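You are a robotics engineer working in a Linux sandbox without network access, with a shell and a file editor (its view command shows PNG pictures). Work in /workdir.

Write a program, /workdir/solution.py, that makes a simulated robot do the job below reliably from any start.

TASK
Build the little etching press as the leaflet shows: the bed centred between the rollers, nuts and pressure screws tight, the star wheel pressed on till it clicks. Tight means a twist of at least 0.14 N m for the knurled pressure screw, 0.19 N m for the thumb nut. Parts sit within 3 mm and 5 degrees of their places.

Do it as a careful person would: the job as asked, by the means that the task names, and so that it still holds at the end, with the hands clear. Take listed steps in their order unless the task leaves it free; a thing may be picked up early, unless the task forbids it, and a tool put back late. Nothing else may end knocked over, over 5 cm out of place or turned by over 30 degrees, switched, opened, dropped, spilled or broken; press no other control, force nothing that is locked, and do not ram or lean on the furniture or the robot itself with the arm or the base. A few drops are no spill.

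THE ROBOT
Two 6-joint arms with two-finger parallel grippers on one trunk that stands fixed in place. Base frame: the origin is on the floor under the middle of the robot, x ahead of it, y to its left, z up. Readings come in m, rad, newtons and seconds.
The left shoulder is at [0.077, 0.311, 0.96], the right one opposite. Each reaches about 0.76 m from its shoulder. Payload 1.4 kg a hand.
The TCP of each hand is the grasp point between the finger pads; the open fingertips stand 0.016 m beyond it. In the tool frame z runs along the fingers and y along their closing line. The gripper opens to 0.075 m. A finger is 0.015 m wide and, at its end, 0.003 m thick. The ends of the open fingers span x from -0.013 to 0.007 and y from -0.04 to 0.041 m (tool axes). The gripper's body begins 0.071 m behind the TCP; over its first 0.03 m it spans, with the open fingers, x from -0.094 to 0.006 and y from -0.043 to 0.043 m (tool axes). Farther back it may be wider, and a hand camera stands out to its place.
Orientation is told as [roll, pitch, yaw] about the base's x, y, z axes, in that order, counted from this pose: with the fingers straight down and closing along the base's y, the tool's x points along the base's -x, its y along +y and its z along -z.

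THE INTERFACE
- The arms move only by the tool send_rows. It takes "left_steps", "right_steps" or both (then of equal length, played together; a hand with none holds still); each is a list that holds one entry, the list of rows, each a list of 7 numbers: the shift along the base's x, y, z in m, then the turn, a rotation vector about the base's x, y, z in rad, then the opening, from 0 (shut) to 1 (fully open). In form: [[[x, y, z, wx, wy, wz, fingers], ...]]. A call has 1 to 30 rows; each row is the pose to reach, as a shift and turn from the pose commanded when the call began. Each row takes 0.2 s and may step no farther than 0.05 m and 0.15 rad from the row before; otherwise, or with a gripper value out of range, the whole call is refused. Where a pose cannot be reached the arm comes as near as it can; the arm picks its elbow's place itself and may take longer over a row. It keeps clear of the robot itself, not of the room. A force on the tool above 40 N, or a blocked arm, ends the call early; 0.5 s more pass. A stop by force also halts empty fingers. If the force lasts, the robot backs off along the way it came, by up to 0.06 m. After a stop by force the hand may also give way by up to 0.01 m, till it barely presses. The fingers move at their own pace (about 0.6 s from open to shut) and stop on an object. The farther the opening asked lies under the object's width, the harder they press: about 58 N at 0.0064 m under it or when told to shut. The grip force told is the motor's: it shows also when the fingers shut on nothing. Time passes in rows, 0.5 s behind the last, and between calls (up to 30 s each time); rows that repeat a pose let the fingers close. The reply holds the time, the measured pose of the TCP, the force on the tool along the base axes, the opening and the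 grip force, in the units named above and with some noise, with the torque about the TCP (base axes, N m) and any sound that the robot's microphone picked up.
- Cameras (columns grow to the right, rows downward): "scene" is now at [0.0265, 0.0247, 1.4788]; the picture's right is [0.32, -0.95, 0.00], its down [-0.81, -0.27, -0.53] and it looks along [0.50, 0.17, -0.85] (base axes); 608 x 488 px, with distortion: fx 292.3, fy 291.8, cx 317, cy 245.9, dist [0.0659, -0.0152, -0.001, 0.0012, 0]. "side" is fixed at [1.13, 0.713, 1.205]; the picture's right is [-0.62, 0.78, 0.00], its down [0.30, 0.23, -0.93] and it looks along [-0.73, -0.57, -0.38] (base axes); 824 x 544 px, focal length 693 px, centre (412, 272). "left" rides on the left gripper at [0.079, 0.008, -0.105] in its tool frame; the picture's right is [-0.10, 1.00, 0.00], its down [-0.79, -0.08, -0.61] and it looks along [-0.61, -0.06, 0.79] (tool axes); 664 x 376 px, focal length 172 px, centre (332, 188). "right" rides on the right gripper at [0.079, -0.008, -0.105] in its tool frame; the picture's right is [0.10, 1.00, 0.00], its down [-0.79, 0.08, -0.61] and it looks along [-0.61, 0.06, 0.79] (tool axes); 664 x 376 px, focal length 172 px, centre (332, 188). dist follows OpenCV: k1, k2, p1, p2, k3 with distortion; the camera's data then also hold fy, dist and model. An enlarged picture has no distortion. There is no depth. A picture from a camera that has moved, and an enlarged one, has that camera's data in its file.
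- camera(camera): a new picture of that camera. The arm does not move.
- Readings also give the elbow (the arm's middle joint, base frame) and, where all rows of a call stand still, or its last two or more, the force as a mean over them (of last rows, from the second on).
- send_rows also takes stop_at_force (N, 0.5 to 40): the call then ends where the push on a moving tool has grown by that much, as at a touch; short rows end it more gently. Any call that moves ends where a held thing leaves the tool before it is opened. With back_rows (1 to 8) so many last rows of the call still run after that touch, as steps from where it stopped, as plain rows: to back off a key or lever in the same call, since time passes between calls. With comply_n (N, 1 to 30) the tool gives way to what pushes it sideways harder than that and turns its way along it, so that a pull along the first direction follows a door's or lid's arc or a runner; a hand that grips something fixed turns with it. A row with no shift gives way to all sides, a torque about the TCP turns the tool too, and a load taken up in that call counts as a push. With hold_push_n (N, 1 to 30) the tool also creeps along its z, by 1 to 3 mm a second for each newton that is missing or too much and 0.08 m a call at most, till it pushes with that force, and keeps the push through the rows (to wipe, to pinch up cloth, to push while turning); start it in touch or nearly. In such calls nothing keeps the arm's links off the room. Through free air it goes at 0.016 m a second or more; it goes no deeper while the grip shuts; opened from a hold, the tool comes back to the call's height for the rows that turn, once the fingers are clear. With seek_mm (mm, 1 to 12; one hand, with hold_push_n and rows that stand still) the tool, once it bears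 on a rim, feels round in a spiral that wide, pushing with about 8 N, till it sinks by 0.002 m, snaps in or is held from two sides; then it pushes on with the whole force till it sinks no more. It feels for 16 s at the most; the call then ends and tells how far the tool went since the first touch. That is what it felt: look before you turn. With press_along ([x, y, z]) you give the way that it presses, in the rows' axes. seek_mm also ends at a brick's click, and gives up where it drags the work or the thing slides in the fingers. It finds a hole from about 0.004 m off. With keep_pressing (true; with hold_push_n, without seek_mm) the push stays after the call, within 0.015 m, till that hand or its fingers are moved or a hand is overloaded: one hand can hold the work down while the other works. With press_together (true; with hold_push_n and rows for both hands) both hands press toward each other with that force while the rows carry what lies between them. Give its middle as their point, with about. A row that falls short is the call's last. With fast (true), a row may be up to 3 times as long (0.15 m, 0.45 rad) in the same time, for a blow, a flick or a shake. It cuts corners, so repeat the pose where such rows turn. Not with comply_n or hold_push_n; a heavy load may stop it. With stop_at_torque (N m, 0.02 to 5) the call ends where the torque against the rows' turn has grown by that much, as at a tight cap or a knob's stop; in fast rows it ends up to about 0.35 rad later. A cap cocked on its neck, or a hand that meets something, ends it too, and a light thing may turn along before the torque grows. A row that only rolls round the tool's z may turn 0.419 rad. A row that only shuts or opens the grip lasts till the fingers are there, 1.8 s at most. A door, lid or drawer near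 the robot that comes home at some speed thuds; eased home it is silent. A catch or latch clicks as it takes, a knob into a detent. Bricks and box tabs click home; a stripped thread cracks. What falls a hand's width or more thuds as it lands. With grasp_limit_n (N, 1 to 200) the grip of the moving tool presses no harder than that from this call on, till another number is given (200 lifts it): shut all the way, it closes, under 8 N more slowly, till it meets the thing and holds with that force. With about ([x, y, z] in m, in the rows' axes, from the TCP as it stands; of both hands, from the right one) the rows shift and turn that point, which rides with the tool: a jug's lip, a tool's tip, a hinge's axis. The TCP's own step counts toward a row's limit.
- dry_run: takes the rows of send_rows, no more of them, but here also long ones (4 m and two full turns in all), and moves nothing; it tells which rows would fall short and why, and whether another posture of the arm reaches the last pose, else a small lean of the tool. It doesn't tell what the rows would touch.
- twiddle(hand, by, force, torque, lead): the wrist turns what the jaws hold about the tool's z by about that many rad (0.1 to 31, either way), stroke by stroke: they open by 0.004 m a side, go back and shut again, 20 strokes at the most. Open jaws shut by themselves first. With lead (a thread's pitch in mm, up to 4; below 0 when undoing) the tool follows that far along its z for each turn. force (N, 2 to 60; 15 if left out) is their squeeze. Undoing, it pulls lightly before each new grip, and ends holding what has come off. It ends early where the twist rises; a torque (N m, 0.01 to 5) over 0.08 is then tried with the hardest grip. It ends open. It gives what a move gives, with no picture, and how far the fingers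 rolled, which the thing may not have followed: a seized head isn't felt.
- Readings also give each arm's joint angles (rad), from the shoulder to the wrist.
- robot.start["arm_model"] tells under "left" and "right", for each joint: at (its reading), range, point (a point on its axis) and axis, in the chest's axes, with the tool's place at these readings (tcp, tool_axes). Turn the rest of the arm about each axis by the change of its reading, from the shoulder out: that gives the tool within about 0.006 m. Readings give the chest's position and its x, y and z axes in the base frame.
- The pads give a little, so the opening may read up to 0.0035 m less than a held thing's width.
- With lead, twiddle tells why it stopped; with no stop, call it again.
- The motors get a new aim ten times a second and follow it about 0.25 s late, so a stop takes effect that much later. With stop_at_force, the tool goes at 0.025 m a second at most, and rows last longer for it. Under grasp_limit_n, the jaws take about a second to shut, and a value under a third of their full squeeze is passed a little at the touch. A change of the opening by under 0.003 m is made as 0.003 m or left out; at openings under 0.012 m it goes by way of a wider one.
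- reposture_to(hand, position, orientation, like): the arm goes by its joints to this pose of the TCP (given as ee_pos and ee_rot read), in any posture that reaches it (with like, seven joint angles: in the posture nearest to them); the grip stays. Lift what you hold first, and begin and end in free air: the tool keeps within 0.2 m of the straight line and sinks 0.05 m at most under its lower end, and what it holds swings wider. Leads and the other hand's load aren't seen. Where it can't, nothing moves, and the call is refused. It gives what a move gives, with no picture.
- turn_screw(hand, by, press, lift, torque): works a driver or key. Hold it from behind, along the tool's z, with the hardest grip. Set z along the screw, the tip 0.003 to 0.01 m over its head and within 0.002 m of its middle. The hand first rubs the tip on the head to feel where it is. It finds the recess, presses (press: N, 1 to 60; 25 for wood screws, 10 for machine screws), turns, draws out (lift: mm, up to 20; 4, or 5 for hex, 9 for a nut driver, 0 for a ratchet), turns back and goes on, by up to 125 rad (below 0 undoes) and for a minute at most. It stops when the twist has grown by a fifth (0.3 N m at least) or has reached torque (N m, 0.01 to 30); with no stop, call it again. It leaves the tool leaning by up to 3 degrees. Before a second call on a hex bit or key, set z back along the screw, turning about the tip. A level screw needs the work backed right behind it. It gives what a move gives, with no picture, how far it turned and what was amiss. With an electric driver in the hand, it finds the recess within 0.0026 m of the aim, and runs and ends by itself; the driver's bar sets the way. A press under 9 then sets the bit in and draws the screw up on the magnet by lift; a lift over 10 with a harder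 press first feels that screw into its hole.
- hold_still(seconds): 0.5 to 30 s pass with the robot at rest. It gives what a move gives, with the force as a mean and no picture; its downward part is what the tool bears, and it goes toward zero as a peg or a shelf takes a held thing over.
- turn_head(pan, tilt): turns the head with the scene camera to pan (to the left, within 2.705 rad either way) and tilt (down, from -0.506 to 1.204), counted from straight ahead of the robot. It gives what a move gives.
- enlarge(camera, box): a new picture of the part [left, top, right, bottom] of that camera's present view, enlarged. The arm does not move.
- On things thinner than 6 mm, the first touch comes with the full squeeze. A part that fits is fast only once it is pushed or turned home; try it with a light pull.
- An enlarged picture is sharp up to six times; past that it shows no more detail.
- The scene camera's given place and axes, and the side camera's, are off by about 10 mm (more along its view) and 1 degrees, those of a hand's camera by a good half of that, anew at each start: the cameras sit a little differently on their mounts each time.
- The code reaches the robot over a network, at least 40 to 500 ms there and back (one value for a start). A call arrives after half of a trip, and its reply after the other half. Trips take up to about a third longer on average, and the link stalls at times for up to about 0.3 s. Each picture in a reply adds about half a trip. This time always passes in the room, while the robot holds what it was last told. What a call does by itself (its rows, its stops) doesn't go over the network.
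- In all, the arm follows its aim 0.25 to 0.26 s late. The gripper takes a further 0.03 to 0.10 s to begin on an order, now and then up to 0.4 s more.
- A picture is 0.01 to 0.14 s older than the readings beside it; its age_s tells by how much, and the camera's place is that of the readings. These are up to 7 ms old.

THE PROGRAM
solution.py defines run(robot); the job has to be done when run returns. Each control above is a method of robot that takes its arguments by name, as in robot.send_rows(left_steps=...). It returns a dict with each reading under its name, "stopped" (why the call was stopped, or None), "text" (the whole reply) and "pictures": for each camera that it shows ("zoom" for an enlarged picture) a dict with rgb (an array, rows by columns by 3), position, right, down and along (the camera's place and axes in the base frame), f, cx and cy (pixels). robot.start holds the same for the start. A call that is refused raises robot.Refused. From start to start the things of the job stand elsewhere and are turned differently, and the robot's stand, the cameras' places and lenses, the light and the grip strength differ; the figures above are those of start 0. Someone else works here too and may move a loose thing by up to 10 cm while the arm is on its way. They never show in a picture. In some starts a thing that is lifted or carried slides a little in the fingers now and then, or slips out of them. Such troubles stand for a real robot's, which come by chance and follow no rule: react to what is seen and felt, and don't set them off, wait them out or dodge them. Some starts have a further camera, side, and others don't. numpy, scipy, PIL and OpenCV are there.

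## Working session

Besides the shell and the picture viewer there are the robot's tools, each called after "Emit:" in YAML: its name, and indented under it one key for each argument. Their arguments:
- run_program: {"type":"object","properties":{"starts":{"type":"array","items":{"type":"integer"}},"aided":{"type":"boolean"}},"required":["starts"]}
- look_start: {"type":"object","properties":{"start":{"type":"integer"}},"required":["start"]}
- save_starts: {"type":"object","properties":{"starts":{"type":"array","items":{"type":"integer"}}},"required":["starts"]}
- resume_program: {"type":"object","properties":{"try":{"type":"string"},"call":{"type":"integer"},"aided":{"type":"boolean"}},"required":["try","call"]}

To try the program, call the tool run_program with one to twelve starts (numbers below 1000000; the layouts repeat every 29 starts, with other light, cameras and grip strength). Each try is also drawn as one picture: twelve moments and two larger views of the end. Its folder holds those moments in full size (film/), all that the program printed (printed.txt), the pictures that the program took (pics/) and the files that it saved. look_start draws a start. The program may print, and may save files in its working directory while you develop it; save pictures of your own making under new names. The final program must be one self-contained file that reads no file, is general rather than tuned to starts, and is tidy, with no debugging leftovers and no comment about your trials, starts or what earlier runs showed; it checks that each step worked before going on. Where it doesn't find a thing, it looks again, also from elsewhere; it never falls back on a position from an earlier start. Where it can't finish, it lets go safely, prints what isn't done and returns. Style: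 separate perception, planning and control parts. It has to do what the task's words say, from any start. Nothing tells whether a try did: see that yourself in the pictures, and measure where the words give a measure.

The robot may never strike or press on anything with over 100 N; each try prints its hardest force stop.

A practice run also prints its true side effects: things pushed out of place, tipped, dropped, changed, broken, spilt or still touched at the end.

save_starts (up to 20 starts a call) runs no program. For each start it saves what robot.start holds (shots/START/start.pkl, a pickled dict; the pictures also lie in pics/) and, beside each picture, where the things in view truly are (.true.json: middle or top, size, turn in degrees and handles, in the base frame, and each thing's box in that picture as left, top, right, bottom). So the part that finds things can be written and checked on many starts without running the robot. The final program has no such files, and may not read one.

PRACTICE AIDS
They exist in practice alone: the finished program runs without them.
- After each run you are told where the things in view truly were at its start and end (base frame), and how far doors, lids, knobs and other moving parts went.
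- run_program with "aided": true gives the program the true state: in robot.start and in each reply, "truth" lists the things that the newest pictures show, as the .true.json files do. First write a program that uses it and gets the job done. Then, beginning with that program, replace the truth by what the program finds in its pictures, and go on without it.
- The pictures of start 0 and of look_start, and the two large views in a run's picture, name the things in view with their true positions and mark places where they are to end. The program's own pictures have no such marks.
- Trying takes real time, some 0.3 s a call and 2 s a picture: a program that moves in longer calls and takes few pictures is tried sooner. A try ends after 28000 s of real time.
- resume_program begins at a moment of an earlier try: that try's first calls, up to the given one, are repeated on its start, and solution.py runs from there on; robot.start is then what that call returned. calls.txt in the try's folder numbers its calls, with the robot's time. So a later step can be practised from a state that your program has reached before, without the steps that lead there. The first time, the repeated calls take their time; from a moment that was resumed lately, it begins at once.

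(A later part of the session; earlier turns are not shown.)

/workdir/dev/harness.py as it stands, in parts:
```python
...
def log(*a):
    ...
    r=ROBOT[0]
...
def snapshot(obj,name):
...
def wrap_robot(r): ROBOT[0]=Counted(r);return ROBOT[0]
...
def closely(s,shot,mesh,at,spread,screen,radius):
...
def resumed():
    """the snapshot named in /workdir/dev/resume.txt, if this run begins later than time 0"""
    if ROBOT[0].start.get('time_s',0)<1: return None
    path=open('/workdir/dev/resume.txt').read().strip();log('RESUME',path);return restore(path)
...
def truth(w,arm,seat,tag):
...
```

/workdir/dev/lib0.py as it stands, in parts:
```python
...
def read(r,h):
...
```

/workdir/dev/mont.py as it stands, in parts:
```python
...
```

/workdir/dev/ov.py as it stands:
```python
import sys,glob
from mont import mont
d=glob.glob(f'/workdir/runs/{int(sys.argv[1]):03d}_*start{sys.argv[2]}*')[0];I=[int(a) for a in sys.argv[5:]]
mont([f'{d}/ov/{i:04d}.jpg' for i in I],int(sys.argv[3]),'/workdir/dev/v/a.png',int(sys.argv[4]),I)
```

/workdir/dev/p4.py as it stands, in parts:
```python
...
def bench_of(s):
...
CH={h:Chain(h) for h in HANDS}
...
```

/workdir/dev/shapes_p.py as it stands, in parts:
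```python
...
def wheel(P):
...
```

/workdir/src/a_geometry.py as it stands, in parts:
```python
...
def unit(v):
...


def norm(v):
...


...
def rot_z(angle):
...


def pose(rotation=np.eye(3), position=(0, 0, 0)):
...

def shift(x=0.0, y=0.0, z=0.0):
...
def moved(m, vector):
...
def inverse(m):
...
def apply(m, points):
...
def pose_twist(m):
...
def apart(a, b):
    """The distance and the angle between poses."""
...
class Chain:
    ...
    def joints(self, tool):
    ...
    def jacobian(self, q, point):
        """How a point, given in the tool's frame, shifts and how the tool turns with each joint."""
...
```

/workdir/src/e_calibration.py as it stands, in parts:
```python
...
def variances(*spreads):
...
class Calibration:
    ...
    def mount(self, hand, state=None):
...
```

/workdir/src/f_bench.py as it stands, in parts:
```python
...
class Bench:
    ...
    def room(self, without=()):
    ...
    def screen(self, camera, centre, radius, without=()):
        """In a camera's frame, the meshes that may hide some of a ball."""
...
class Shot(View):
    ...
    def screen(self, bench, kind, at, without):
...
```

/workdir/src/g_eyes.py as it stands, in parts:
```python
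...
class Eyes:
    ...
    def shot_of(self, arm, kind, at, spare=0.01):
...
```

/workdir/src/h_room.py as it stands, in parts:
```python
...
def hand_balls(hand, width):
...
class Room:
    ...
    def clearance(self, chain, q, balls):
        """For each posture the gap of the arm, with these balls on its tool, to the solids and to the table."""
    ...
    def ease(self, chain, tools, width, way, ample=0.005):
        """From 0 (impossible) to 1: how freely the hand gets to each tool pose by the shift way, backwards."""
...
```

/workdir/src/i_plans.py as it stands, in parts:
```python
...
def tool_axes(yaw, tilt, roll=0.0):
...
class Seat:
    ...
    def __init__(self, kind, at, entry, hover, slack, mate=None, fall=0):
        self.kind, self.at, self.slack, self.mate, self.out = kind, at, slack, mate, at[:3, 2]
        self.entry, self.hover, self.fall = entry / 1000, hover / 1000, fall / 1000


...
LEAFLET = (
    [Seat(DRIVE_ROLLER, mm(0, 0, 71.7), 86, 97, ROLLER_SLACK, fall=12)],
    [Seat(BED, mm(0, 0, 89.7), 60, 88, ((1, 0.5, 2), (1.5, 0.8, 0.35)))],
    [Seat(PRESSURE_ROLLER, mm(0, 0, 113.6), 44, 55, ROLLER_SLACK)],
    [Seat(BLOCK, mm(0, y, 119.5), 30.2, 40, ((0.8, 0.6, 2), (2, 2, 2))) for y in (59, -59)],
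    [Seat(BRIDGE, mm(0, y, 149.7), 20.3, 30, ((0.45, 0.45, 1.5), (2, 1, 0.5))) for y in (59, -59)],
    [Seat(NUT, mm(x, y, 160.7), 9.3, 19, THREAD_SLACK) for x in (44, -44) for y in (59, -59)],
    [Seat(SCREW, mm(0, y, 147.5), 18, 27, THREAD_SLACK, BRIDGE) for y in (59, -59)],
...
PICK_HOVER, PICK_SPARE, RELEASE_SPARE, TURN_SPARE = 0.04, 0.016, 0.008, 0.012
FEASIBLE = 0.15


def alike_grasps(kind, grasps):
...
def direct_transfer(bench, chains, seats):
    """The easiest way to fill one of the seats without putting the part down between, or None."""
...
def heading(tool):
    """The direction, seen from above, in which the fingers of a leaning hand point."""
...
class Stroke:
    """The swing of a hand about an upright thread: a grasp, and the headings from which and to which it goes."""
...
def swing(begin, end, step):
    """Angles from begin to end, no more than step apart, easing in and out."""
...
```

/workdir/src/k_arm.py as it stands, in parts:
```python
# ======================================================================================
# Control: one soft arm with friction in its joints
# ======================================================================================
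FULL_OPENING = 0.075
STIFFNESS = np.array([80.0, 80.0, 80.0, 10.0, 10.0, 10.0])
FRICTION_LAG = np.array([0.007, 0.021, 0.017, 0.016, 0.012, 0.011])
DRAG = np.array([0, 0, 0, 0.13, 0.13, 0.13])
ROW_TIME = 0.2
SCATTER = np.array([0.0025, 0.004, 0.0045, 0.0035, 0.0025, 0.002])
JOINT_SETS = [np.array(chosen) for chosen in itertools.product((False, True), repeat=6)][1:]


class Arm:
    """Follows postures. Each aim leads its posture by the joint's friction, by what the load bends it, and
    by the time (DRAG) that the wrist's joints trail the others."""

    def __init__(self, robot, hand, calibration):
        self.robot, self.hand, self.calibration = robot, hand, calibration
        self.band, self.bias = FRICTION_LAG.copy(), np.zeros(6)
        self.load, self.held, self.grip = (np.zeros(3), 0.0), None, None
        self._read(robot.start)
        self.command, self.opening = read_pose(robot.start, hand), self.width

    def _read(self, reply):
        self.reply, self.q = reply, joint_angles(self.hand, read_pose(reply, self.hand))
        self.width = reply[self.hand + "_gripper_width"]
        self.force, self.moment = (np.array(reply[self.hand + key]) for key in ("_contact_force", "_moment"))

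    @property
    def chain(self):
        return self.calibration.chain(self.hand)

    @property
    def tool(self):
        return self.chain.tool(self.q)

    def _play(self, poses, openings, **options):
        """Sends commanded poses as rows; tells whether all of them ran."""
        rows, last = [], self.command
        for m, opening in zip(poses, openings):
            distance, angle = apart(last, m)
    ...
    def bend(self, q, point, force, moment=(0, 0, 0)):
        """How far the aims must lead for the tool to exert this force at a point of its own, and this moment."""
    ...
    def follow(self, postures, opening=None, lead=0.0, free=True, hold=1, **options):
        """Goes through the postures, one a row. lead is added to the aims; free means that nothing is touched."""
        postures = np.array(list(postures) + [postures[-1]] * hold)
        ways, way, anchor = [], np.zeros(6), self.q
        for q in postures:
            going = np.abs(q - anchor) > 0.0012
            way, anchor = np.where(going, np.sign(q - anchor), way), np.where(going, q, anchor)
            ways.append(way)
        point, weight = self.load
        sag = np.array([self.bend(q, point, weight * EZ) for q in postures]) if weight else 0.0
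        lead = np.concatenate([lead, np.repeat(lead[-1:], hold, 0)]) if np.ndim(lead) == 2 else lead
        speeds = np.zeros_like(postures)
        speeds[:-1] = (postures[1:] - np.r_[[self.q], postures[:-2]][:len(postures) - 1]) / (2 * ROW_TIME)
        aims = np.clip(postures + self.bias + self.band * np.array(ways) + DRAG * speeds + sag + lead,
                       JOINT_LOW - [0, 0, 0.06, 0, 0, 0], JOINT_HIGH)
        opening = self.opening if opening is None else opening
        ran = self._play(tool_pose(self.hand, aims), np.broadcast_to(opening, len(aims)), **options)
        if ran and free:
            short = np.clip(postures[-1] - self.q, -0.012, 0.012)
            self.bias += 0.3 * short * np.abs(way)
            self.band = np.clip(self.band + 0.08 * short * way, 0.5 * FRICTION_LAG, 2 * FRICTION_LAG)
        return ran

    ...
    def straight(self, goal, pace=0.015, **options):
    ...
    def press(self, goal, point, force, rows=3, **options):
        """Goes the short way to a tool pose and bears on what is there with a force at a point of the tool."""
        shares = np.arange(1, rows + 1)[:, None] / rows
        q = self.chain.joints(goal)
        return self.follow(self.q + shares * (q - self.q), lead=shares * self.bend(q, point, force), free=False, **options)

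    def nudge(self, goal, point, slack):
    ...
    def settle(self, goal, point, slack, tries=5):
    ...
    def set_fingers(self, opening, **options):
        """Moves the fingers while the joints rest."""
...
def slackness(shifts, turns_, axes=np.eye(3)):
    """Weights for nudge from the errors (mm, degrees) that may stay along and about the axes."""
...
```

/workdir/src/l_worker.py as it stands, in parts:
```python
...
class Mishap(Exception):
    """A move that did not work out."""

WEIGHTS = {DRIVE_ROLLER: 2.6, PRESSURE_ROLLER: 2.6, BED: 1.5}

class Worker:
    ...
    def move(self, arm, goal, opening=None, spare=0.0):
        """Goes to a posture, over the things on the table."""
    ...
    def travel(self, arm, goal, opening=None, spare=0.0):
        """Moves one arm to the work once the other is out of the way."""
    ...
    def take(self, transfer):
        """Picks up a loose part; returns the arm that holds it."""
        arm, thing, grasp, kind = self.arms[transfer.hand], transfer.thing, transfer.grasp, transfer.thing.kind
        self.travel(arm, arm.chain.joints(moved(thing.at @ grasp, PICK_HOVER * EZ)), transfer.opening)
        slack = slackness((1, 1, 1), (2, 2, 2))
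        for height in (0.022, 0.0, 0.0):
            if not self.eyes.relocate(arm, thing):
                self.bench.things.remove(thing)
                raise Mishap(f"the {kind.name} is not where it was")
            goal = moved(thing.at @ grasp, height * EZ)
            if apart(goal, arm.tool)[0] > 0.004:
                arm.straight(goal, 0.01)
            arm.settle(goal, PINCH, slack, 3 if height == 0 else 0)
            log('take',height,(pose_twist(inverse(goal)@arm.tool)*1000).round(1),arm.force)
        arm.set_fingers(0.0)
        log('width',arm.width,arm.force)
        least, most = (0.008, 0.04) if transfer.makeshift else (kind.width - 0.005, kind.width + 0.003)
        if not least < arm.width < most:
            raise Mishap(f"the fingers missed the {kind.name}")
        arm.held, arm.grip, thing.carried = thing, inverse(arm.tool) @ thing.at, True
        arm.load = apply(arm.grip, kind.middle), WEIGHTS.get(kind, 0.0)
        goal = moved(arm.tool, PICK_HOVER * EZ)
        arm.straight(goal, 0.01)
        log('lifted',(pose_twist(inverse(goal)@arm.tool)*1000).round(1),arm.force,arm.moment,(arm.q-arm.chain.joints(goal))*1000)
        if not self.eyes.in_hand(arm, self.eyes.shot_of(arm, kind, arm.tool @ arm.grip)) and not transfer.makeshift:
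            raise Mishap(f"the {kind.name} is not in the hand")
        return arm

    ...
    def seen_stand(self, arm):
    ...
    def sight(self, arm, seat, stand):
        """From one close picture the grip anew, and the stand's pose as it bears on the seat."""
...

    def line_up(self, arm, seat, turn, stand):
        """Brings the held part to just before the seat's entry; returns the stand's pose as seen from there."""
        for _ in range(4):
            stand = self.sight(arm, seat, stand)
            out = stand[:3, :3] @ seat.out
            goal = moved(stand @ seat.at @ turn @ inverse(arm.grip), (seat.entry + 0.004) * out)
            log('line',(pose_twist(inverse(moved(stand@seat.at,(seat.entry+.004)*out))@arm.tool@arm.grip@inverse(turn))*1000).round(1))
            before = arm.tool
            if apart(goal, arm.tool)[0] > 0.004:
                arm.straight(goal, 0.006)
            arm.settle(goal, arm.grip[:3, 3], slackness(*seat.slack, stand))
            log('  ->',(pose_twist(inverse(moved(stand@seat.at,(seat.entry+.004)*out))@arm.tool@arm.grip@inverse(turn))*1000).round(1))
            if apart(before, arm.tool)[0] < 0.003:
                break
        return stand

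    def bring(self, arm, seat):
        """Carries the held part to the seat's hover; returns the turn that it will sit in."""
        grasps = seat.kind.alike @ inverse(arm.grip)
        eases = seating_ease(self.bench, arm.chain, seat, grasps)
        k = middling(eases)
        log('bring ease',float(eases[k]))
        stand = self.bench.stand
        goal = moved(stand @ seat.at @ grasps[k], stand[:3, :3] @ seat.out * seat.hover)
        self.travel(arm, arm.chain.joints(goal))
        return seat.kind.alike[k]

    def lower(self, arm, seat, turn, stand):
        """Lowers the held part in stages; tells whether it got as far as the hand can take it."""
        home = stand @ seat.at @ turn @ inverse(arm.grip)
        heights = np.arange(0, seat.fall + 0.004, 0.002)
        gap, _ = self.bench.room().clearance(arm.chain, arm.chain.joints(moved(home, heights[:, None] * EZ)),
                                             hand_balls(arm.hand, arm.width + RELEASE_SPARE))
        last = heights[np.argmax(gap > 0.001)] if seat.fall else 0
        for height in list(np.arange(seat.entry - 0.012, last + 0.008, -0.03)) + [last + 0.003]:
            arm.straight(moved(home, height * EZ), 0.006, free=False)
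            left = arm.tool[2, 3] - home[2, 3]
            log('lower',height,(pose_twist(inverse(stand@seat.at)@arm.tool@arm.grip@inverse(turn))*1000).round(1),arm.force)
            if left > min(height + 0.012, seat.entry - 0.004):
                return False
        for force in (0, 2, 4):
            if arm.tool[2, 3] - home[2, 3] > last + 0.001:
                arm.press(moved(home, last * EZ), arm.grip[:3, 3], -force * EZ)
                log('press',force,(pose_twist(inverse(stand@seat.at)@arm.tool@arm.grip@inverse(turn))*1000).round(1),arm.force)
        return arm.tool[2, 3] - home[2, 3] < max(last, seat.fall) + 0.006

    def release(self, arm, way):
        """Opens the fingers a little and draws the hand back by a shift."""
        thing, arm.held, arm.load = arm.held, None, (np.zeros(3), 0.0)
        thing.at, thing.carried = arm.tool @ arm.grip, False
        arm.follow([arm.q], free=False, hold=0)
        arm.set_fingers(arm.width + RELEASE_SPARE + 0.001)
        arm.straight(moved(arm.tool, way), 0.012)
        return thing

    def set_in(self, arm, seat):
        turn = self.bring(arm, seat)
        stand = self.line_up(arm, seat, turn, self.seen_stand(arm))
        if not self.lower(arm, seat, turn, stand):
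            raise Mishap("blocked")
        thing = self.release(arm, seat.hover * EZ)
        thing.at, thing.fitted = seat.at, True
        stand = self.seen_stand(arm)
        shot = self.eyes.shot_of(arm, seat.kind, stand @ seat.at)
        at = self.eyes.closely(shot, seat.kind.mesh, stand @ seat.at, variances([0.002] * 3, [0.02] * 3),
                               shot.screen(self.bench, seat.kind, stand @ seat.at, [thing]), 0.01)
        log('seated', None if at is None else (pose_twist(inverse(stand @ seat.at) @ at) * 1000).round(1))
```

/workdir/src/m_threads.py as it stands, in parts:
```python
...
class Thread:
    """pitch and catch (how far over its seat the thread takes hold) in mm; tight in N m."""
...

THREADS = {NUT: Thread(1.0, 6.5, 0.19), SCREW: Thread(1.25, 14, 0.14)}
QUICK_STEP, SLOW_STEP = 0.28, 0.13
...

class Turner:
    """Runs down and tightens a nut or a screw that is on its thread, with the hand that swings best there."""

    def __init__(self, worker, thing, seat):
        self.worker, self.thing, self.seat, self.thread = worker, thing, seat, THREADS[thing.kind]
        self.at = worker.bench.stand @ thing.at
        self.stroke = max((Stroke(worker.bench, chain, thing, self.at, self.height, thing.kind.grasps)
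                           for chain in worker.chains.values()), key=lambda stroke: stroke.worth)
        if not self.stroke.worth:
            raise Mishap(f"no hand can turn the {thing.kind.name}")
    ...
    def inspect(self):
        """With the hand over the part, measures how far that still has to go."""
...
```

```bash
cd /workdir && python - <<'E'
p='src/k_arm.py';s=open(p).read()
s=s.replace("""        self.band, self.bias = FRICTION_LAG.copy(), np.zeros(6)
""","""        self.band, self.bias, self.lead = FRICTION_LAG.copy(), np.zeros(6), np.zeros(6)
""")
s=s.replace("""        self.width = reply[self.hand + "_gripper_width"]
""","""        self.width, self.heard = reply[self.hand + "_gripper_width"], str(reply.get("heard", ""))
""")
s=s.replace("""        opening = self.opening if opening is None else opening
        ran =""","""        opening, self.lead = self.opening if opening is None else opening, np.broadcast_to(lead, aims.shape)[-1]
        ran =""")
s=s.replace("""        return self.follow(self.q + shares * (q - self.q), lead=shares * self.bend(q, point, force), free=False, **options)
""","""        lead = self.lead + shares * (self.bend(q, point, force) - self.lead)
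        return self.follow(self.q + shares * (q - self.q), lead=lead, free=False, **options)

    def dipped(self, tool, point, drop):
        \"\"\"The tool pose after the shoulder alone has let a point of the tool sink: the steadiest way down.\"\"\"
        q = self.chain.joints(tool)
        return self.chain.tool(q - SHOULDER_JOINT * drop / self.chain.jacobian(q, point)[2, 1])
""")
s=s.replace("""ROW_TIME = 0.2
""","""ROW_TIME = 0.2
SHOULDER_JOINT = np.eye(6)[1]
""")
open(p,'w').write(s)

p='src/i_plans.py';s=open(p).read()
s=s.replace("mm(0, y, 149.7), 20.3, 30,","mm(0, y, 150.3), 19.7, 30,")
s=s.replace("mm(x, y, 160.7), 9.3, 19,","mm(x, y, 161.8), 8.2, 18,")
s=s.replace("""        self.kind, self.at, self.slack, self.mate, self.out = kind, at, slack, mate, at[:3, 2]
""","""        self.kind, self.at, self.slack, self.mate, self.out = kind, at, slack, mate, at[:3, 2]
        self.upright = self.out[2] > 0.5
""")
s+='''

def brace(bench, chain):
    """The tool pose in which the shut fingers best bear against the stand's side, across from the wheel."""
    yaw, tilt, spin = (a.ravel() * DEG for a in np.meshgrid(np.arange(-90, 1, 10), np.arange(20, 81, 10),
                                                            np.arange(-90, 91, 30)))
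    axes = tool_axes(yaw, tilt) @ rot_z(spin)
    out = bench.stand[:3, 1]
    tools = bench.stand @ pose(axes, BRACE_POINT - axes @ FINGERTIP)
    worth = bench.room().ease(chain, moved(tools, 0.009 * out), 0.0, 0.03 * out) * (0.2 - tools[:, :3, 2] @ out)
    return tools[worth.argmax()] if worth.max() > 0.03 else None
'''
s=s.replace("FEASIBLE = 0.15\n","FEASIBLE = 0.15\nBRACE_POINT, FINGERTIP = np.array([0, 0.066, 0.048]), np.array([0.001, 0, 0.0145])\n")
open(p,'w').write(s)

p='src/l_worker.py';s=open(p).read()
a=s.index("    def line_up(");b=s.index("    def bring(")
s=s[:a]+'''    def line_up(self, arm, seat, turn, stand, aside=np.zeros(3)):
        """Brings the held part to just before the seat's entry; returns the stand's pose as seen from there."""
        for _ in range(5):
            stand = self.sight(arm, seat, stand)
            out, point = stand[:3, :3] @ seat.out, arm.grip[:3, 3]
            entry = moved(stand @ seat.at @ turn @ inverse(arm.grip), seat.entry * out + aside)
            goal = arm.dipped(entry, point, -ENTRY_GAP) if seat.upright else moved(entry, ENTRY_GAP * out)
            log('line',rel(arm,seat,turn,stand,seat.entry+ENTRY_GAP))
            before = arm.tool
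            if apart(goal, arm.tool)[0] > 0.004:
                arm.straight(goal, 0.006)
            arm.settle(goal, point, slackness(*seat.slack, stand))
            log('  ->',rel(arm,seat,turn,stand,seat.entry+ENTRY_GAP))
            if norm(apply(before, point) - apply(arm.tool, point)) < 0.0025:
                break
        return stand

    def height(self, arm, seat, stand):
        """How far the held part is from its seat, along the way there."""
        return apply(inverse(stand @ seat.at), (arm.tool @ arm.grip)[:3, 3])[2]

    def asides(self, arm):
        """Shifts of the aim for one try after another: mostly along the camera's view, where it sees worst."""
        view = (arm.tool @ self.calibration.mount(arm.hand))[:3, 2]
        deep = unit(view * [1, 1, 0])
        return [(deep * far + np.cross(EZ, deep) * wide) / 1000 for far, wide in
                ((0, 0), (0, 0), (-1.2, 0), (1.2, 0), (0, 0.8), (0, -0.8), (-2.4, 0), (2.4, 0))]

'''+s[b:]
a=s.index("    def lower(");b=s.index("    def release(")
s=s[:a]+'''    def lower(self, arm, seat, turn, stand):
        """Lowers the held part in stages; tells whether it got as far as the hand can take it."""
        home, point = stand @ seat.at @ turn @ inverse(arm.grip), arm.grip[:3, 3]
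        heights = np.arange(0, seat.fall + 0.004, 0.002)
        gap, _ = self.bench.room().clearance(arm.chain, arm.chain.joints(moved(home, heights[:, None] * EZ)),
                                             hand_balls(arm.hand, arm.width + RELEASE_SPARE))
        last = heights[np.argmax(gap > 0.001)] if seat.fall else 0
        arm.press(arm.dipped(arm.tool, point, self.height(arm, seat, stand) - seat.entry + 0.007), point, np.zeros(3), 4)
        log('dip',rel(arm,seat,turn,stand),arm.force)
        for height in list(np.arange(seat.entry - 0.014, last + 0.008, -0.03)) + [last + 0.003]:
            arm.straight(moved(home, height * EZ), 0.006, free=False)
            log('lower',height,rel(arm,seat,turn,stand),arm.force)
            if self.height(arm, seat, stand) > min(height + 0.012, seat.entry - 0.004):
                return False
        for force in (0, 2, 4):
            if self.height(arm, seat, stand) > last + 0.001:
                arm.press(moved(home, last * EZ), point, -force * EZ)
                log('press',force,rel(arm,seat,turn,stand),arm.force)
        return self.height(arm, seat, stand) < max(last, seat.fall) + 0.006

    def draw_back(self, arm, seat, stand):
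        """Takes the held part out of the seat again, to a little before its entry."""
        out = stand[:3, :3] @ seat.out
        arm.straight(moved(arm.tool, (seat.entry + 0.007 - self.height(arm, seat, stand)) * out), 0.008, free=False)

'''+s[b:]
a=s.index("    def set_in(")
s=s[:a]+'''    def set_in(self, arm, seat):
        """Lowers the held part into a seat where it rests by its weight."""
        turn = self.bring(arm, seat)
        stand = self.seen_stand(arm)
        for aside in self.asides(arm)[1:6]:
            stand = self.line_up(arm, seat, turn, stand, aside)
            if self.lower(arm, seat, turn, stand):
                break
            self.draw_back(arm, seat, stand)
        else:
            raise Mishap(f"the {seat.kind.name} does not go in")
        thing = self.release(arm, seat.hover * EZ)
        thing.at, thing.fitted = seat.at, True
        stand = self.seen_stand(arm)
        shot = self.eyes.shot_of(arm, seat.kind, stand @ seat.at)
        at = self.eyes.closely(shot, seat.kind.mesh, stand @ seat.at, variances([0.002] * 3, [0.02] * 3),
                               shot.screen(self.bench, seat.kind, stand @ seat.at, [thing]), 0.01)
        log('seated', None if at is None else (pose_twist(inverse(stand @ seat.at) @ at) * 1000).round(1))
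'''
s=s.replace("WEIGHTS = {","ENTRY_GAP = 0.0035\nWEIGHTS = {")
s=s.replace("        arm.set_fingers(0.0)\n","        arm.set_fingers(0.0, grasp_limit_n=HARDEST_GRIP)\n")
s=s.replace("ENTRY_GAP = 0.0035\n","ENTRY_GAP, HARDEST_GRIP = 0.0035, 200\n")
open(p,'w').write(s)

p='src/m_threads.py';s=open(p).read()
s=s.replace("Thread(1.0, 6.5, 0.19)","Thread(1.0, 5.8, 0.19)")
s=s.replace('''

class Turner:''','''

def put_on_thread(worker, arm, seat):
    """Stands the held nut or screw on its thread, where it is caught by the first turn, and lets it go."""
    catch, turn = THREADS[seat.kind].catch, worker.bring(arm, seat)
    stand = worker.seen_stand(arm)
    for aside in worker.asides(arm):
        stand = worker.line_up(arm, seat, turn, stand, aside)
        truth(worker, arm, seat, 'above')
        point = arm.grip[:3, 3]
        goal = arm.dipped(arm.tool, point, worker.height(arm, seat, stand) - catch + 0.001)
        for force in (0, 2):
            arm.press(goal, point, -force * EZ)
            log('dip', force, rel(arm, seat, turn, stand), arm.force)
        stand = worker.sight(arm, seat, stand)
        log('seen', rel(arm, seat, turn, stand))
        truth(worker, arm, seat, 'pressed')
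        if worker.height(arm, seat, stand) < (catch + seat.entry) / 2:
            break
        worker.draw_back(arm, seat, stand)
    else:
        raise Mishap(f"the {seat.kind.name} does not find its thread")
    at, yaw = pose(position=(arm.tool @ arm.grip)[:3, 3]), heading(arm.tool)
    stroke = Stroke(worker.bench, arm.chain, arm.held, at, 0, (inverse(pose(rot_z(yaw), at[:3, 3])) @ arm.tool)[None])
    if stroke.worth and stroke.end < yaw < stroke.begin + 0.2:
        postures = arm.chain.joints(stroke.tools(at, swing(yaw, stroke.end, SLOW_STEP)))
        arm.follow(postures, lead=np.array([arm.bend(q, point, -2 * EZ) for q in postures]), free=False)
        log('first turn', (yaw - stroke.end) / DEG, rel(arm, seat, turn, stand), arm.force)
    thing = worker.release(arm, 0.022 * EZ)
    thing.at, thing.fitted = moved(seat.at, catch * EZ), True
    truth(worker, arm, seat, 'released')
    return thing


class Turner:''')
open(p,'w').write(s)

open('src/n_wheel.py','w').write('''# ======================================================================================
# Control: the star wheel. One hand pushes it on while the other holds the stand from the far side.
# ======================================================================================
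WHEEL_PUSHES = (6, 11, 16, 21, 26, 30)
STAND_FRICTION = 9


def lean_on_stand(worker, arm):
    """Brings the shut fingers to the stand's side; returns the tool's pose there, or None if that can't be."""
    tool, out = brace(worker.bench, arm.chain), worker.bench.stand[:3, 1]
    if tool is not None:
        worker.travel(arm, arm.chain.joints(moved(tool, 0.035 * out)), 0.002)
        arm.straight(moved(tool, 0.008 * out), 0.01)
        arm.settle(moved(tool, 0.008 * out), FINGERTIP, slackness((2, 3, 2), (5, 5, 5)), 2)
        arm.press(moved(tool, -0.002 * out), FINGERTIP, -2 * out, 5)
        log('brace', (apply(inverse(worker.bench.stand), apply(arm.tool, FINGERTIP)) * 1000).round(1), arm.force, tool[:3, 2])
    return tool


def enter_wheel(worker, arm, seat, turn):
    """Slips the held wheel over the end of the shaft; returns the stand's pose as seen from there."""
    stand = worker.seen_stand(arm)
    for aside in worker.asides(arm):
        out = stand[:3, :3] @ seat.out
        stand = worker.line_up(arm, seat, turn, stand, aside - out * (aside @ out))
        truth(worker, arm, seat, 'before')
        goal = moved(arm.tool, (seat.entry - 0.007 - worker.height(arm, seat, stand)) * out)
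        for force in (0, 3):
            arm.press(goal, arm.grip[:3, 3], -force * out, 4)
            log('enter', force, rel(arm, seat, turn, stand), arm.force)
        stand = worker.sight(arm, seat, stand)
        log('seen', rel(arm, seat, turn, stand))
        truth(worker, arm, seat, 'entered')
        if worker.height(arm, seat, stand) < seat.entry - 0.004:
            return stand
        worker.draw_back(arm, seat, stand)
    raise Mishap("the star wheel does not find the shaft")


def press_wheel_on(worker, arm, seat):
    """Pushes the held wheel onto the shaft, harder and harder until it clicks."""
    other = next(a for a in worker.arms.values() if a is not arm)
    turn = worker.bring(arm, seat)
    brace_tool = lean_on_stand(worker, other)
    stand = enter_wheel(worker, arm, seat, turn)
    out, point = stand[:3, :3] @ seat.out, arm.grip[:3, 3]
    home = stand @ seat.at @ turn @ inverse(arm.grip)
    clicked = "click" in arm.heard
    for force in WHEEL_PUSHES:
        if brace_tool is not None and force > STAND_FRICTION:
            other.press(brace_tool, FINGERTIP, (force - STAND_FRICTION) * out)
            log('brace', (apply(inverse(stand), apply(other.tool, FINGERTIP)) * 1000).round(1), other.force)
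        ran = arm.press(home, point, -force * out, 4, hold=2)
        log('push', force, rel(arm, seat, turn, stand), arm.force, arm.heard)
        truth(worker, arm, seat, 'push')
        clicked = clicked or "click" in arm.heard or "click" in other.heard
        if clicked or not ran:
            break
    arm.press(home, point, -STAND_FRICTION * out)
    if brace_tool is not None:
        other.press(brace_tool, FINGERTIP, np.zeros(3))
    arm.press(home, point, np.zeros(3))
    if brace_tool is not None:
        other.straight(moved(brace_tool, -0.035 * out), 0.012)
    thing = worker.release(arm, 0.035 * out)
    thing.at, thing.fitted = seat.at, True
    truth(worker, arm, seat, 'released')
    return clicked
''')
p='src/n_wheel.py';s=open(p).read()
s=s.replace("worker.travel(arm, arm.chain.joints(moved(tool, 0.035 * out)), 0.002)","worker.move(arm, arm.chain.joints(moved(tool, 0.035 * out)), 0.002)")
open(p,'w').write(s)
open('dev/harness.py','a').write('''
def rel(arm,seat,turn,stand,h=0): return (pose_twist(inverse(stand@seat.at@shift(z=h))@arm.tool@arm.grip@inverse(turn))*1000).round(1)
core.rel=rel
''')
E
cat > solution.py <<'E'
import sys; sys.path.insert(0,'/workdir/dev')
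from harness import *
def run(robot):
    robot=wrap_robot(robot)
    w=resumed();b=w.bench
    for a in w.arms.values(): a.lead=np.zeros(6);a.heard=''
    for t in b.things:
        if t.fitted and t.kind is BRIDGE: t.at=moved(t.at,.0006*EZ)
        if t.fitted and t.kind is NUT: t.at=LEAFLET[5][3].at
    seat=LEAFLET[5][1];arm=w.arms['right']
    thing=put_on_thread(w,arm,seat);snapshot(w,'onnut')
    Turner(w,thing,seat).inspect()
    seat=LEAFLET[6][1];t=direct_transfer(b,w.chains,[seat]);arm=w.take(t);snapshot(w,'heldscrew')
    try:
        thing=put_on_thread(w,arm,seat);snapshot(w,'onscrew')
        Turner(w,thing,seat).inspect()
    except Mishap as e:
        log('MISHAP',e);return
    seat=LEAFLET[7][0];t=direct_transfer(b,w.chains,[seat]);arm=w.take(t);snapshot(w,'heldwheel')
    log(press_wheel_on(w,arm,seat));snapshot(w,'wheel')
E
echo runs/028_start17/state_heldnut.pkl | sed 's#^#/workdir/#' > dev/resume.txt; cd dev; python -c "
from p4 import *
for s in range(0,29):
    b=bench_of(s);t=brace(b,CH['left']);print(s,None if t is None else t[:3,2].round(2),end=' ')
"
```

```text
0 [ 0.08 -0.94 -0.34] 1 [ 0.15 -0.93 -0.34] 2 [ 0.15 -0.93 -0.34] 3 [ 0.32 -0.93 -0.17] 4 [ 0.24 -0.96 -0.17] 5 [ 0.35 -0.87 -0.34] 6 [-0.05 -0.94 -0.34] 7 [ 0.21 -0.92 -0.34] 8 [ 0.14 -0.98 -0.17] 9 [ 0.24 -0.91 -0.34] 10 [-0.13 -0.93 -0.34] 11 [ 0.18 -0.92 -0.34] 12 [ 0.22 -0.96 -0.17] 13 [ 0.4  -0.9  -0.17] 14 [ 0.12 -0.98 -0.17] 15 [ 0.08 -0.94 -0.34] 16 [ 0.13 -0.93 -0.34] 17 [ 0.22 -0.96 -0.17] 18 [ 0.38 -0.86 -0.34] 19 [ 0.35 -0.92 -0.17] 20 [ 0.18 -0.92 -0.34] 21 [ 0.24 -0.96 -0.17] 22 [ 0.26 -0.9  -0.34] 23 [ 0.35 -0.87 -0.34] 24 [ 0.07 -0.94 -0.34] 25 [ 0.25 -0.95 -0.17] 26 [ 0.29 -0.94 -0.17] 27 [ 0.38 -0.86 -0.34] 28 [ 0.07 -0.94 -0.34] 
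```

Emit:
resume_program:
  try: "028_start17"
  call: 626
  aided: true

```text
start 17: the program ran to its end; ended at 1115 s after 133 calls; force stops 0; side effects: none; picture: runs/029_start17/film.png
truly, at the start (base frame, m): press stand middle [0.584, -0.02, 0.825], turned -97.0 degrees; long drive roller middle [0.49, 0.316, 0.765], turned 9.0 degrees; short pressure roller middle [0.566, 0.326, 0.765], turned 169.0 degrees; press bed middle [0.527, 0.159, 0.751], turned -94.0 degrees; bearing block middle [0.423, -0.099, 0.754], turned 33.0 degrees; bridge middle [0.735, 0.446, 0.748], turned 25.0 degrees; bearing block middle [0.489, -0.197, 0.754], turned 125.0 degrees; bridge middle [0.786, 0.306, 0.748], turned 77.0 degrees; knurled pressure screw middle [0.696, -0.372, 0.768], turned -96.0 degrees; thumb nut middle [0.462, -0.327, 0.747], turned -117.0 degrees; thumb nut middle [0.513, -0.299, 0.747], turned -98.0 degrees; knurled pressure screw middle [0.689, -0.431, 0.768], turned -96.0 degrees; thumb nut middle [0.561, -0.423, 0.747], turned -96.0 degrees; thumb nut middle [0.414, -0.354, 0.747], turned -103.0 degrees; star wheel middle [0.664, -0.239, 0.754], turned -39.0 degrees; roller cradle middle [0.528, 0.327, 0.747], turned -91.0 degrees
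truly, at the end (base frame, m): press stand middle [0.584, -0.021, 0.825], turned -98.0 degrees; long drive roller middle [0.582, -0.031, 0.812], turned -8.0 degrees; short pressure roller middle [0.584, -0.019, 0.854], turned 172.0 degrees; press bed middle [0.582, -0.02, 0.841], turned -98.0 degrees; bearing block middle [0.576, -0.079, 0.874], turned 82.0 degrees; bridge middle [0.591, 0.038, 0.898], turned -98.0 degrees; bearing block middle [0.591, 0.038, 0.874], turned 82.0 degrees; bridge middle [0.576, -0.078, 0.898], turned 82.0 degrees; knurled pressure screw middle [0.576, -0.078, 0.921], turned -116.0 degrees; thumb nut middle [0.532, -0.073, 0.909], turned -144.0 degrees; thumb nut middle [0.513, -0.299, 0.747], turned -98.0 degrees; knurled pressure screw middle [0.688, -0.431, 0.768], turned -94.0 degrees; thumb nut middle [0.561, -0.423, 0.747], turned -96.0 degrees; thumb nut middle [0.619, -0.085, 0.915], turned -122.0 degrees; star wheel middle [0.572, -0.104, 0.812], turned 172.0 degrees; roller cradle middle [0.531, 0.327, 0.747], turned -91.0 degrees
```

```bash
cd /workdir; cut -c1-200 runs/029_start17/log.txt | sed 's/^\[ *\([0-9]*\) *\([0-9.]*\) *[0-9]*\]/\1/' | grep -v -E " (take|lying|colour) "
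```

```text
0 RESUME /workdir/runs/028_start17/state_heldnut.pkl
626 bring ease 0.918
628 track 1 right 0.72 n322 f279 innov [-1.0, 1.1, 0.3, 0.0, -1.2, -4.3] resid [-1.0, 0.9, 0.3, 0.0, -1.0, -3.8]
629 close 2 right thumb nut 0.80 n311 f1034 [-4.2, -0.3, 0.4, 0.1, 4.3, -16.0]
629 close 3 right stand 0.66 n89 f1034 [0.4, 0.3, -0.3, -0.8, -0.6, -0.2]
629 line [-7.4, 1.2, -0.1, -9.8, 16.0, 10.3]
634   -> [-0.1, 0.1, -0.5, 1.6, -4.4, 1.8]
635 close 4 right thumb nut 0.81 n310 f1034 [-0.0, 0.0, 0.0, -0.2, 0.4, -5.6]
635 close 5 right stand 0.63 n92 f1034 [1.1, -0.3, -0.1, 0.2, -0.4, 0.2]
635 line [-1.2, 0.4, -0.4, 1.0, -3.8, 1.6]
640   -> [-0.0, -0.1, 0.2, -1.8, -9.7, -3.3]
641 TRUTH above [([0.621, -0.085, 0.92], -81.0, 1)] F [-0.1, -0.3, -0.8] M [-0.01, 0.04, -0.01] w 0.0238 57.900
642 dip 0 [-0.4, -0.3, 8.7, -6.0, -4.1, -3.4] [-1.0, -1.3, 0.4]
643 dip 2 [-1.3, 0.2, 6.8, -7.4, 1.1, -3.1] [-3.2, -1.3, 3.3]
644 close 6 right thumb nut 0.73 n311 f1034 [-0.6, 0.1, -0.1, 7.7, 66.1, -16.1]
644 close 7 right stand 0.71 n41 f1034 [3.7, 0.8, -0.7, -8.6, -4.8, -2.4]
644 seen [-4.7, -2.2, 6.7, -24.7, 67.2, -0.6]
645 TRUTH pressed [([0.62, -0.085, 0.916], -82.0, 5)] F [-3.2, -1.3, 3.3] M [0.03, 0.01, 0.0] w 0.0238 58.200
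646 first turn 40.914 [-5.5, -1.5, 6.7, -10.4, 78.4, -727.4] [-4.4, -3.9, 1.6]
650 TRUTH released [([0.619, -0.085, 0.915], -122.0, 0)] F [-3.1, -0.8, -1.2] M [0.0, -0.03, 0.0] w 0.0328 0.000
650 SNAPSHOT onnut call 650
650 stroke right 66.681 -23.319 60.000
654 track 8 right 0.72 n251 f284 innov [0.1, -2.0, -0.7, -0.2, 0.1, -1.1] resid [0.1, -1.7, -0.6, -0.1, 0.3, -1.0]
655 close 9 right thumb nut 0.72 n266 f768 [0.6, 0.4, 0.8, -0.5, -8.3, -0.0]
655 close 10 right stand 0.85 n120 f768 [-0.0, 0.1, -0.2, -0.7, 1.6, -1.8]
655 height [0.5, 0.3, 6.8]
667 width 0.028 [0.5, 0.1, -0.1]
668 lifted [6.3, 0.1, 2.8, 0.9, 14.0, -0.5] [-0.1, -0.4, -1.8] [0.02, -0.03, 0.03] [0.54, 14.38, -9.32, 9.03, 0.58, 0.69]
669 close 14 right pressure screw 0.68 n307 f508 [-1.6, 1.1, 0.2, 0.7, -25.3, -1.3]
669 SNAPSHOT heldscrew call 669
669 bring ease 1.000
671 track 15 right 0.71 n297 f270 innov [0.5, -1.0, -0.3, 0.2, -1.0, -5.0] resid [0.4, -0.9, -0.3, 0.1, -0.8, -4.5]
672 close 16 right pressure screw 0.66 n267 f502 [1.0, -0.0, 0.3, -2.0, -38.1, -1.7]
672 close 17 right bridge 0.77 n389 f502 [-0.3, 0.7, 0.2, 0.2, -1.2, -0.8]
672 line [-4.2, 7.6, 3.5, 21.9, -20.0, 18.6]
678   -> [-1.0, -0.9, -1.1, -2.4, -3.3, 17.6]
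679 close 18 right pressure screw 0.65 n292 f554 [0.1, 0.0, 0.0, -0.2, -4.2, -1.1]
679 close 19 right bridge 0.73 n425 f554 [0.7, 0.7, 0.2, 1.3, 0.6, 1.8]
679 line [-1.5, -1.5, -1.2, 0.2, -6.6, 17.6]
684   -> [0.1, 0.2, 0.5, 6.3, -15.8, 17.0]
685 close 20 right pressure screw 0.66 n282 f537 [0.4, 0.0, 0.1, 2.3, -1.4, -0.0]
685 close 21 right bridge 0.72 n430 f537 [0.2, 0.5, -0.2, 0.9, 0.4, 1.1]
685 line [0.1, -0.0, 0.7, 9.0, -15.4, 17.1]
685   -> [0.1, -0.0, 0.7, 9.0, -15.4, 17.1]
686 TRUTH above [([0.576, -0.079, 0.935], -63.0, 3)] F [0.4, -0.1, -0.4] M [-0.01, 0.01, 0.0] w 0.0277 57.400
687 dip 0 [0.5, 0.5, 17.9, 4.6, -10.0, 17.0] [-0.6, -1.2, 1.4]
688 dip 2 [-0.9, 1.0, 8.4, 0.2, 4.5, 20.1] [1.7, 0.4, 1.3]
689 close 22 right pressure screw 0.63 n309 f675 [-0.8, 0.2, 0.2, 4.9, 0.8, -0.3]
689 close 23 right bridge 0.73 n499 f675 [-0.7, -0.0, -0.8, 1.6, 1.4, 1.4]
689 seen [-0.9, 0.6, 9.4, 3.4, 8.3, 20.1]
690 TRUTH pressed [([0.576, -0.078, 0.922], -63.0, 4)] F [1.7, 0.4, 1.3] M [0.03, -0.05, -0.01] w 0.0277 57.900
691 first turn 51.049 [-2.6, 1.7, 9.1, 12.7, 9.9, -883.9] [-4.0, -3.0, 2.5]
695 TRUTH released [([0.576, -0.078, 0.921], -116.0, 0)] F [-3.1, -3.0, -0.5] M [-0.01, -0.01, -0.01] w 0.0367 0.100
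695 SNAPSHOT onscrew call 695
695 stroke right 78.777 -26.223 60.000
698 track 24 right 0.73 n280 f276 innov [0.8, -1.0, -0.2, -0.4, -1.1, -4.3] resid [0.7, -1.0, -0.2, -0.4, -0.9, -3.9]
699 close 25 right pressure screw 0.77 n227 f414 [1.2, 1.6, -6.3, 7.4, -16.2, 0.1]
699 close 26 right bridge 0.80 n412 f414 [-0.4, 0.5, 0.2, 0.2, 0.6, -0.7]
699 height [1.6, 1.1, 7.5]
709 width 0.025 [0.0, 0.3, -1.0]
710 lifted [9.5, -1.3, 0.9, 2.8, 23.8, -1.4] [0.6, 0.1, -2.4] [0.0, 0.01, -0.02] [-0.88, 4.84, 9.35, 9.8, 0.38, -0.24]
711 close 30 right star wheel 0.62 n630 f298 [0.6, -0.1, -0.2, 3.6, -0.8, 4.0]
711 SNAPSHOT heldwheel call 711
711 bring ease 1.000
718 brace [1.8, 67.0, 46.9] [-0.6, 2.3, -1.0] [0.23, -0.96, -0.17]
719 track 31 right 0.71 n1160 f172 innov [0.4, -2.1, -0.3, -2.4, 1.1, -3.0] resid [0.2, -1.3, -0.2, -1.0, 0.9, -2.4]
720 close 32 right star wheel 0.65 n677 f321 [-0.0, -0.1, -0.1, -4.3, 3.9, -2.4]
720 close 33 right long drive roller 0.75 n117 f321 [0.1, -0.8, -0.1, 0.9, -0.0, -0.7]
720 line [-0.3, -8.2, 8.3, -9.0, -13.6, -16.3]
724   -> [0.1, -0.2, -0.3, 19.7, -15.9, -31.7]
725 close 34 right star wheel 0.65 n681 f321 [-0.1, -0.1, -0.0, -2.4, 0.5, -0.7]
725 close 35 right long drive roller 0.72 n100 f321 [-0.4, -0.7, 0.3, 0.6, -0.0, -0.6]
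725 line [0.6, -0.5, -1.0, 19.1, -18.3, -32.4]
729   -> [0.0, -0.2, -0.7, 18.0, -12.2, -25.9]
730 TRUTH before [([0.569, -0.128, 0.812], 139.0, 91)] F [0.5, -0.5, -0.8] M [-0.04, 0.01, 0.01] w 0.0248 58.100
731 enter 0 [-1.0, -0.5, 15.4, 20.2, -17.9, -37.7] [-1.3, -0.3, 0.2]
732 enter 3 [-1.6, 0.0, 13.0, 19.7, -4.7, -27.8] [-0.7, -0.6, -0.7]
733 close 36 right star wheel 0.65 n680 f321 [-0.0, 0.1, -0.0, 1.5, 0.3, -0.1]
733 close 37 right long drive roller 0.80 n51 f321 [-0.9, -1.0, -0.9, 0.1, 0.1, -0.4]
733 seen [-0.7, 0.9, 11.9, 19.4, -3.2, -27.9]
734 TRUTH entered [([0.57, -0.119, 0.812], 140.0, 91)] F [-0.7, -0.6, -0.7] M [-0.04, 0.05, -0.05] w 0.0248 57.900
735 push 6 [-1.3, 1.1, -1.6, 4.8, 4.1, -3.3] [-1.3, -5.3, -0.3] 
736 TRUTH push [([0.571, -0.107, 0.812], -162.0, 90)] F [-1.3, -5.3, -0.3] M [0.07, 0.03, -0.04] w 0.0248 57.900
737 brace [2.6, 71.2, 48.1] [-1.2, 3.6, -0.7]
738 push 11 [-2.2, 1.5, -4.4, 6.7, 11.5, 3.8] [-1.7, -8.3, -1.2] 
739 TRUTH push [([0.572, -0.105, 0.812], -33.0, 90)] F [-1.7, -8.3, -1.2] M [0.03, 0.02, -0.12] w 0.0248 58.000
740 brace [2.4, 68.7, 48.9] [1.1, 5.2, -1.4]
741 push 16 [-2.9, 2.2, -5.9, 9.4, 14.7, 6.2] [-2.0, -11.2, -0.9] 
742 TRUTH push [([0.572, -0.105, 0.812], -37.0, 90)] F [-2.0, -11.2, -0.9] M [-0.06, -0.02, -0.15] w 0.0248 57.800
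743 brace [1.8, 66.8, 49.7] [5.7, 7.4, -2.9]
744 push 21 [-3.5, 3.4, -7.4, 12.3, 19.3, 5.3] [-1.0, -15.8, -1.8] 
745 TRUTH push [([0.572, -0.105, 0.812], -47.0, 90)] F [-1.0, -15.8, -1.8] M [-0.06, -0.01, -0.12] w 0.0248 57.900
746 brace [1.6, 64.4, 50.8] [5.1, 12.3, -3.3]
747 TEXT heard: snap
747 push 26 [-4.1, 3.7, -9.7, 12.5, 22.4, 7.3] [2.4, -18.4, -4.1] snap
748 TRUTH push [([0.572, -0.104, 0.812], -83.0, 90)] F [2.4, -18.4, -4.1] M [0.0, -0.01, -0.13] w 0.0248 57.600
749 brace [1.1, 62.5, 52.0] [7.4, 14.4, -4.2]
750 push 30 [-5.0, 4.4, -10.6, 15.1, 24.6, 7.7] [1.1, -22.7, -4.2] 
751 TRUTH push [([0.572, -0.104, 0.812], -94.0, 90)] F [1.1, -22.7, -4.2] M [-0.03, -0.03, -0.15] w 0.0248 58.600
759 TRUTH released [([0.572, -0.104, 0.812], 172.0, 90)] F [0.9, 1.2, -1.1] M [0.0, -0.04, -0.01] w 0.0338 0.100
759 False
759 SNAPSHOT wheel call 759
```

View /workdir/runs/029_start17/film.png

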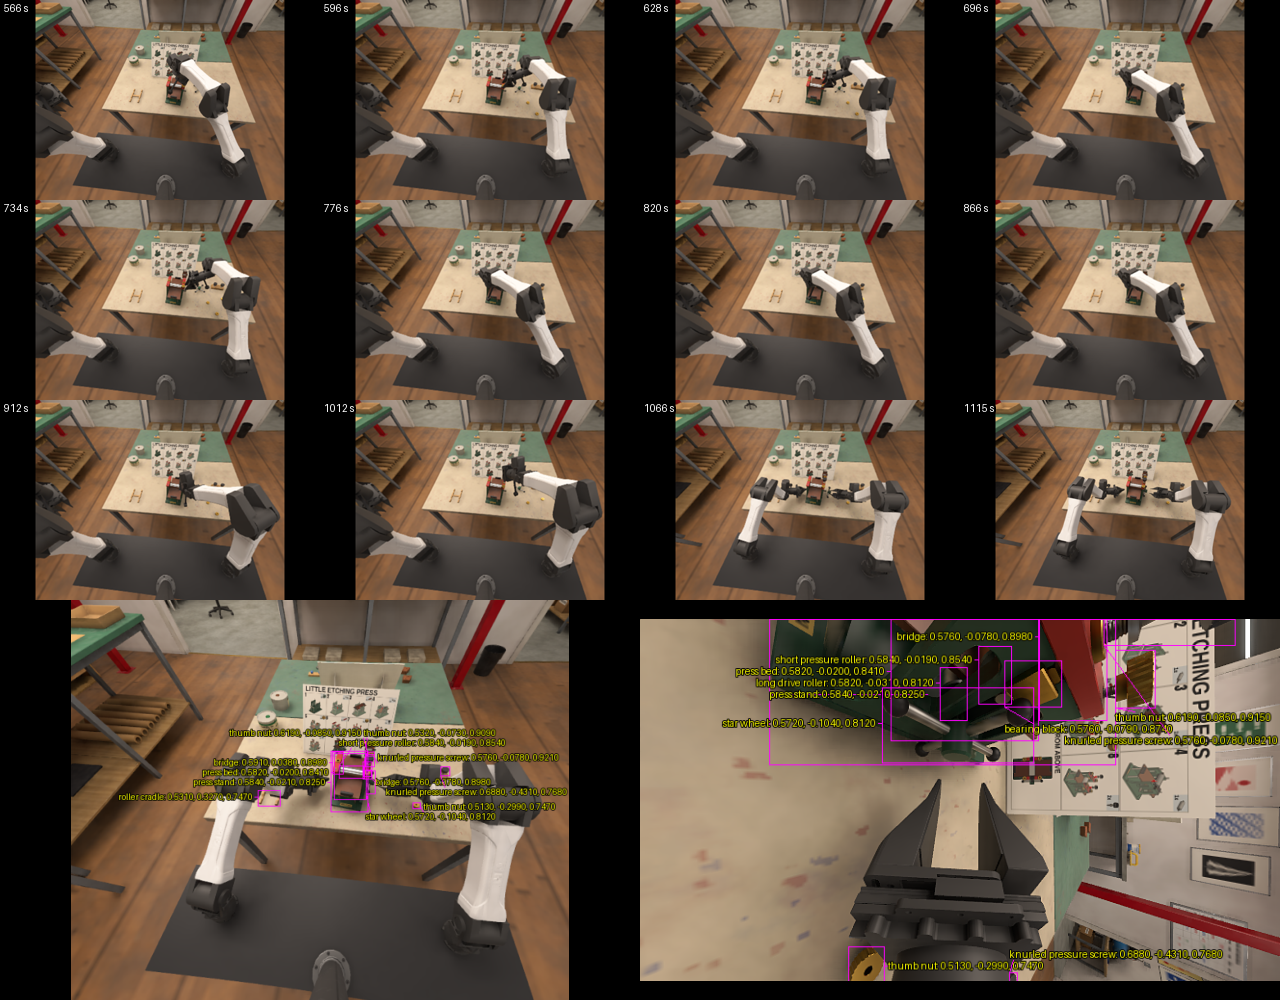

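```bash
cd /workdir/dev; python ov.py 029 17 2 700 20 25 34 7
```

```text
(no output)
```

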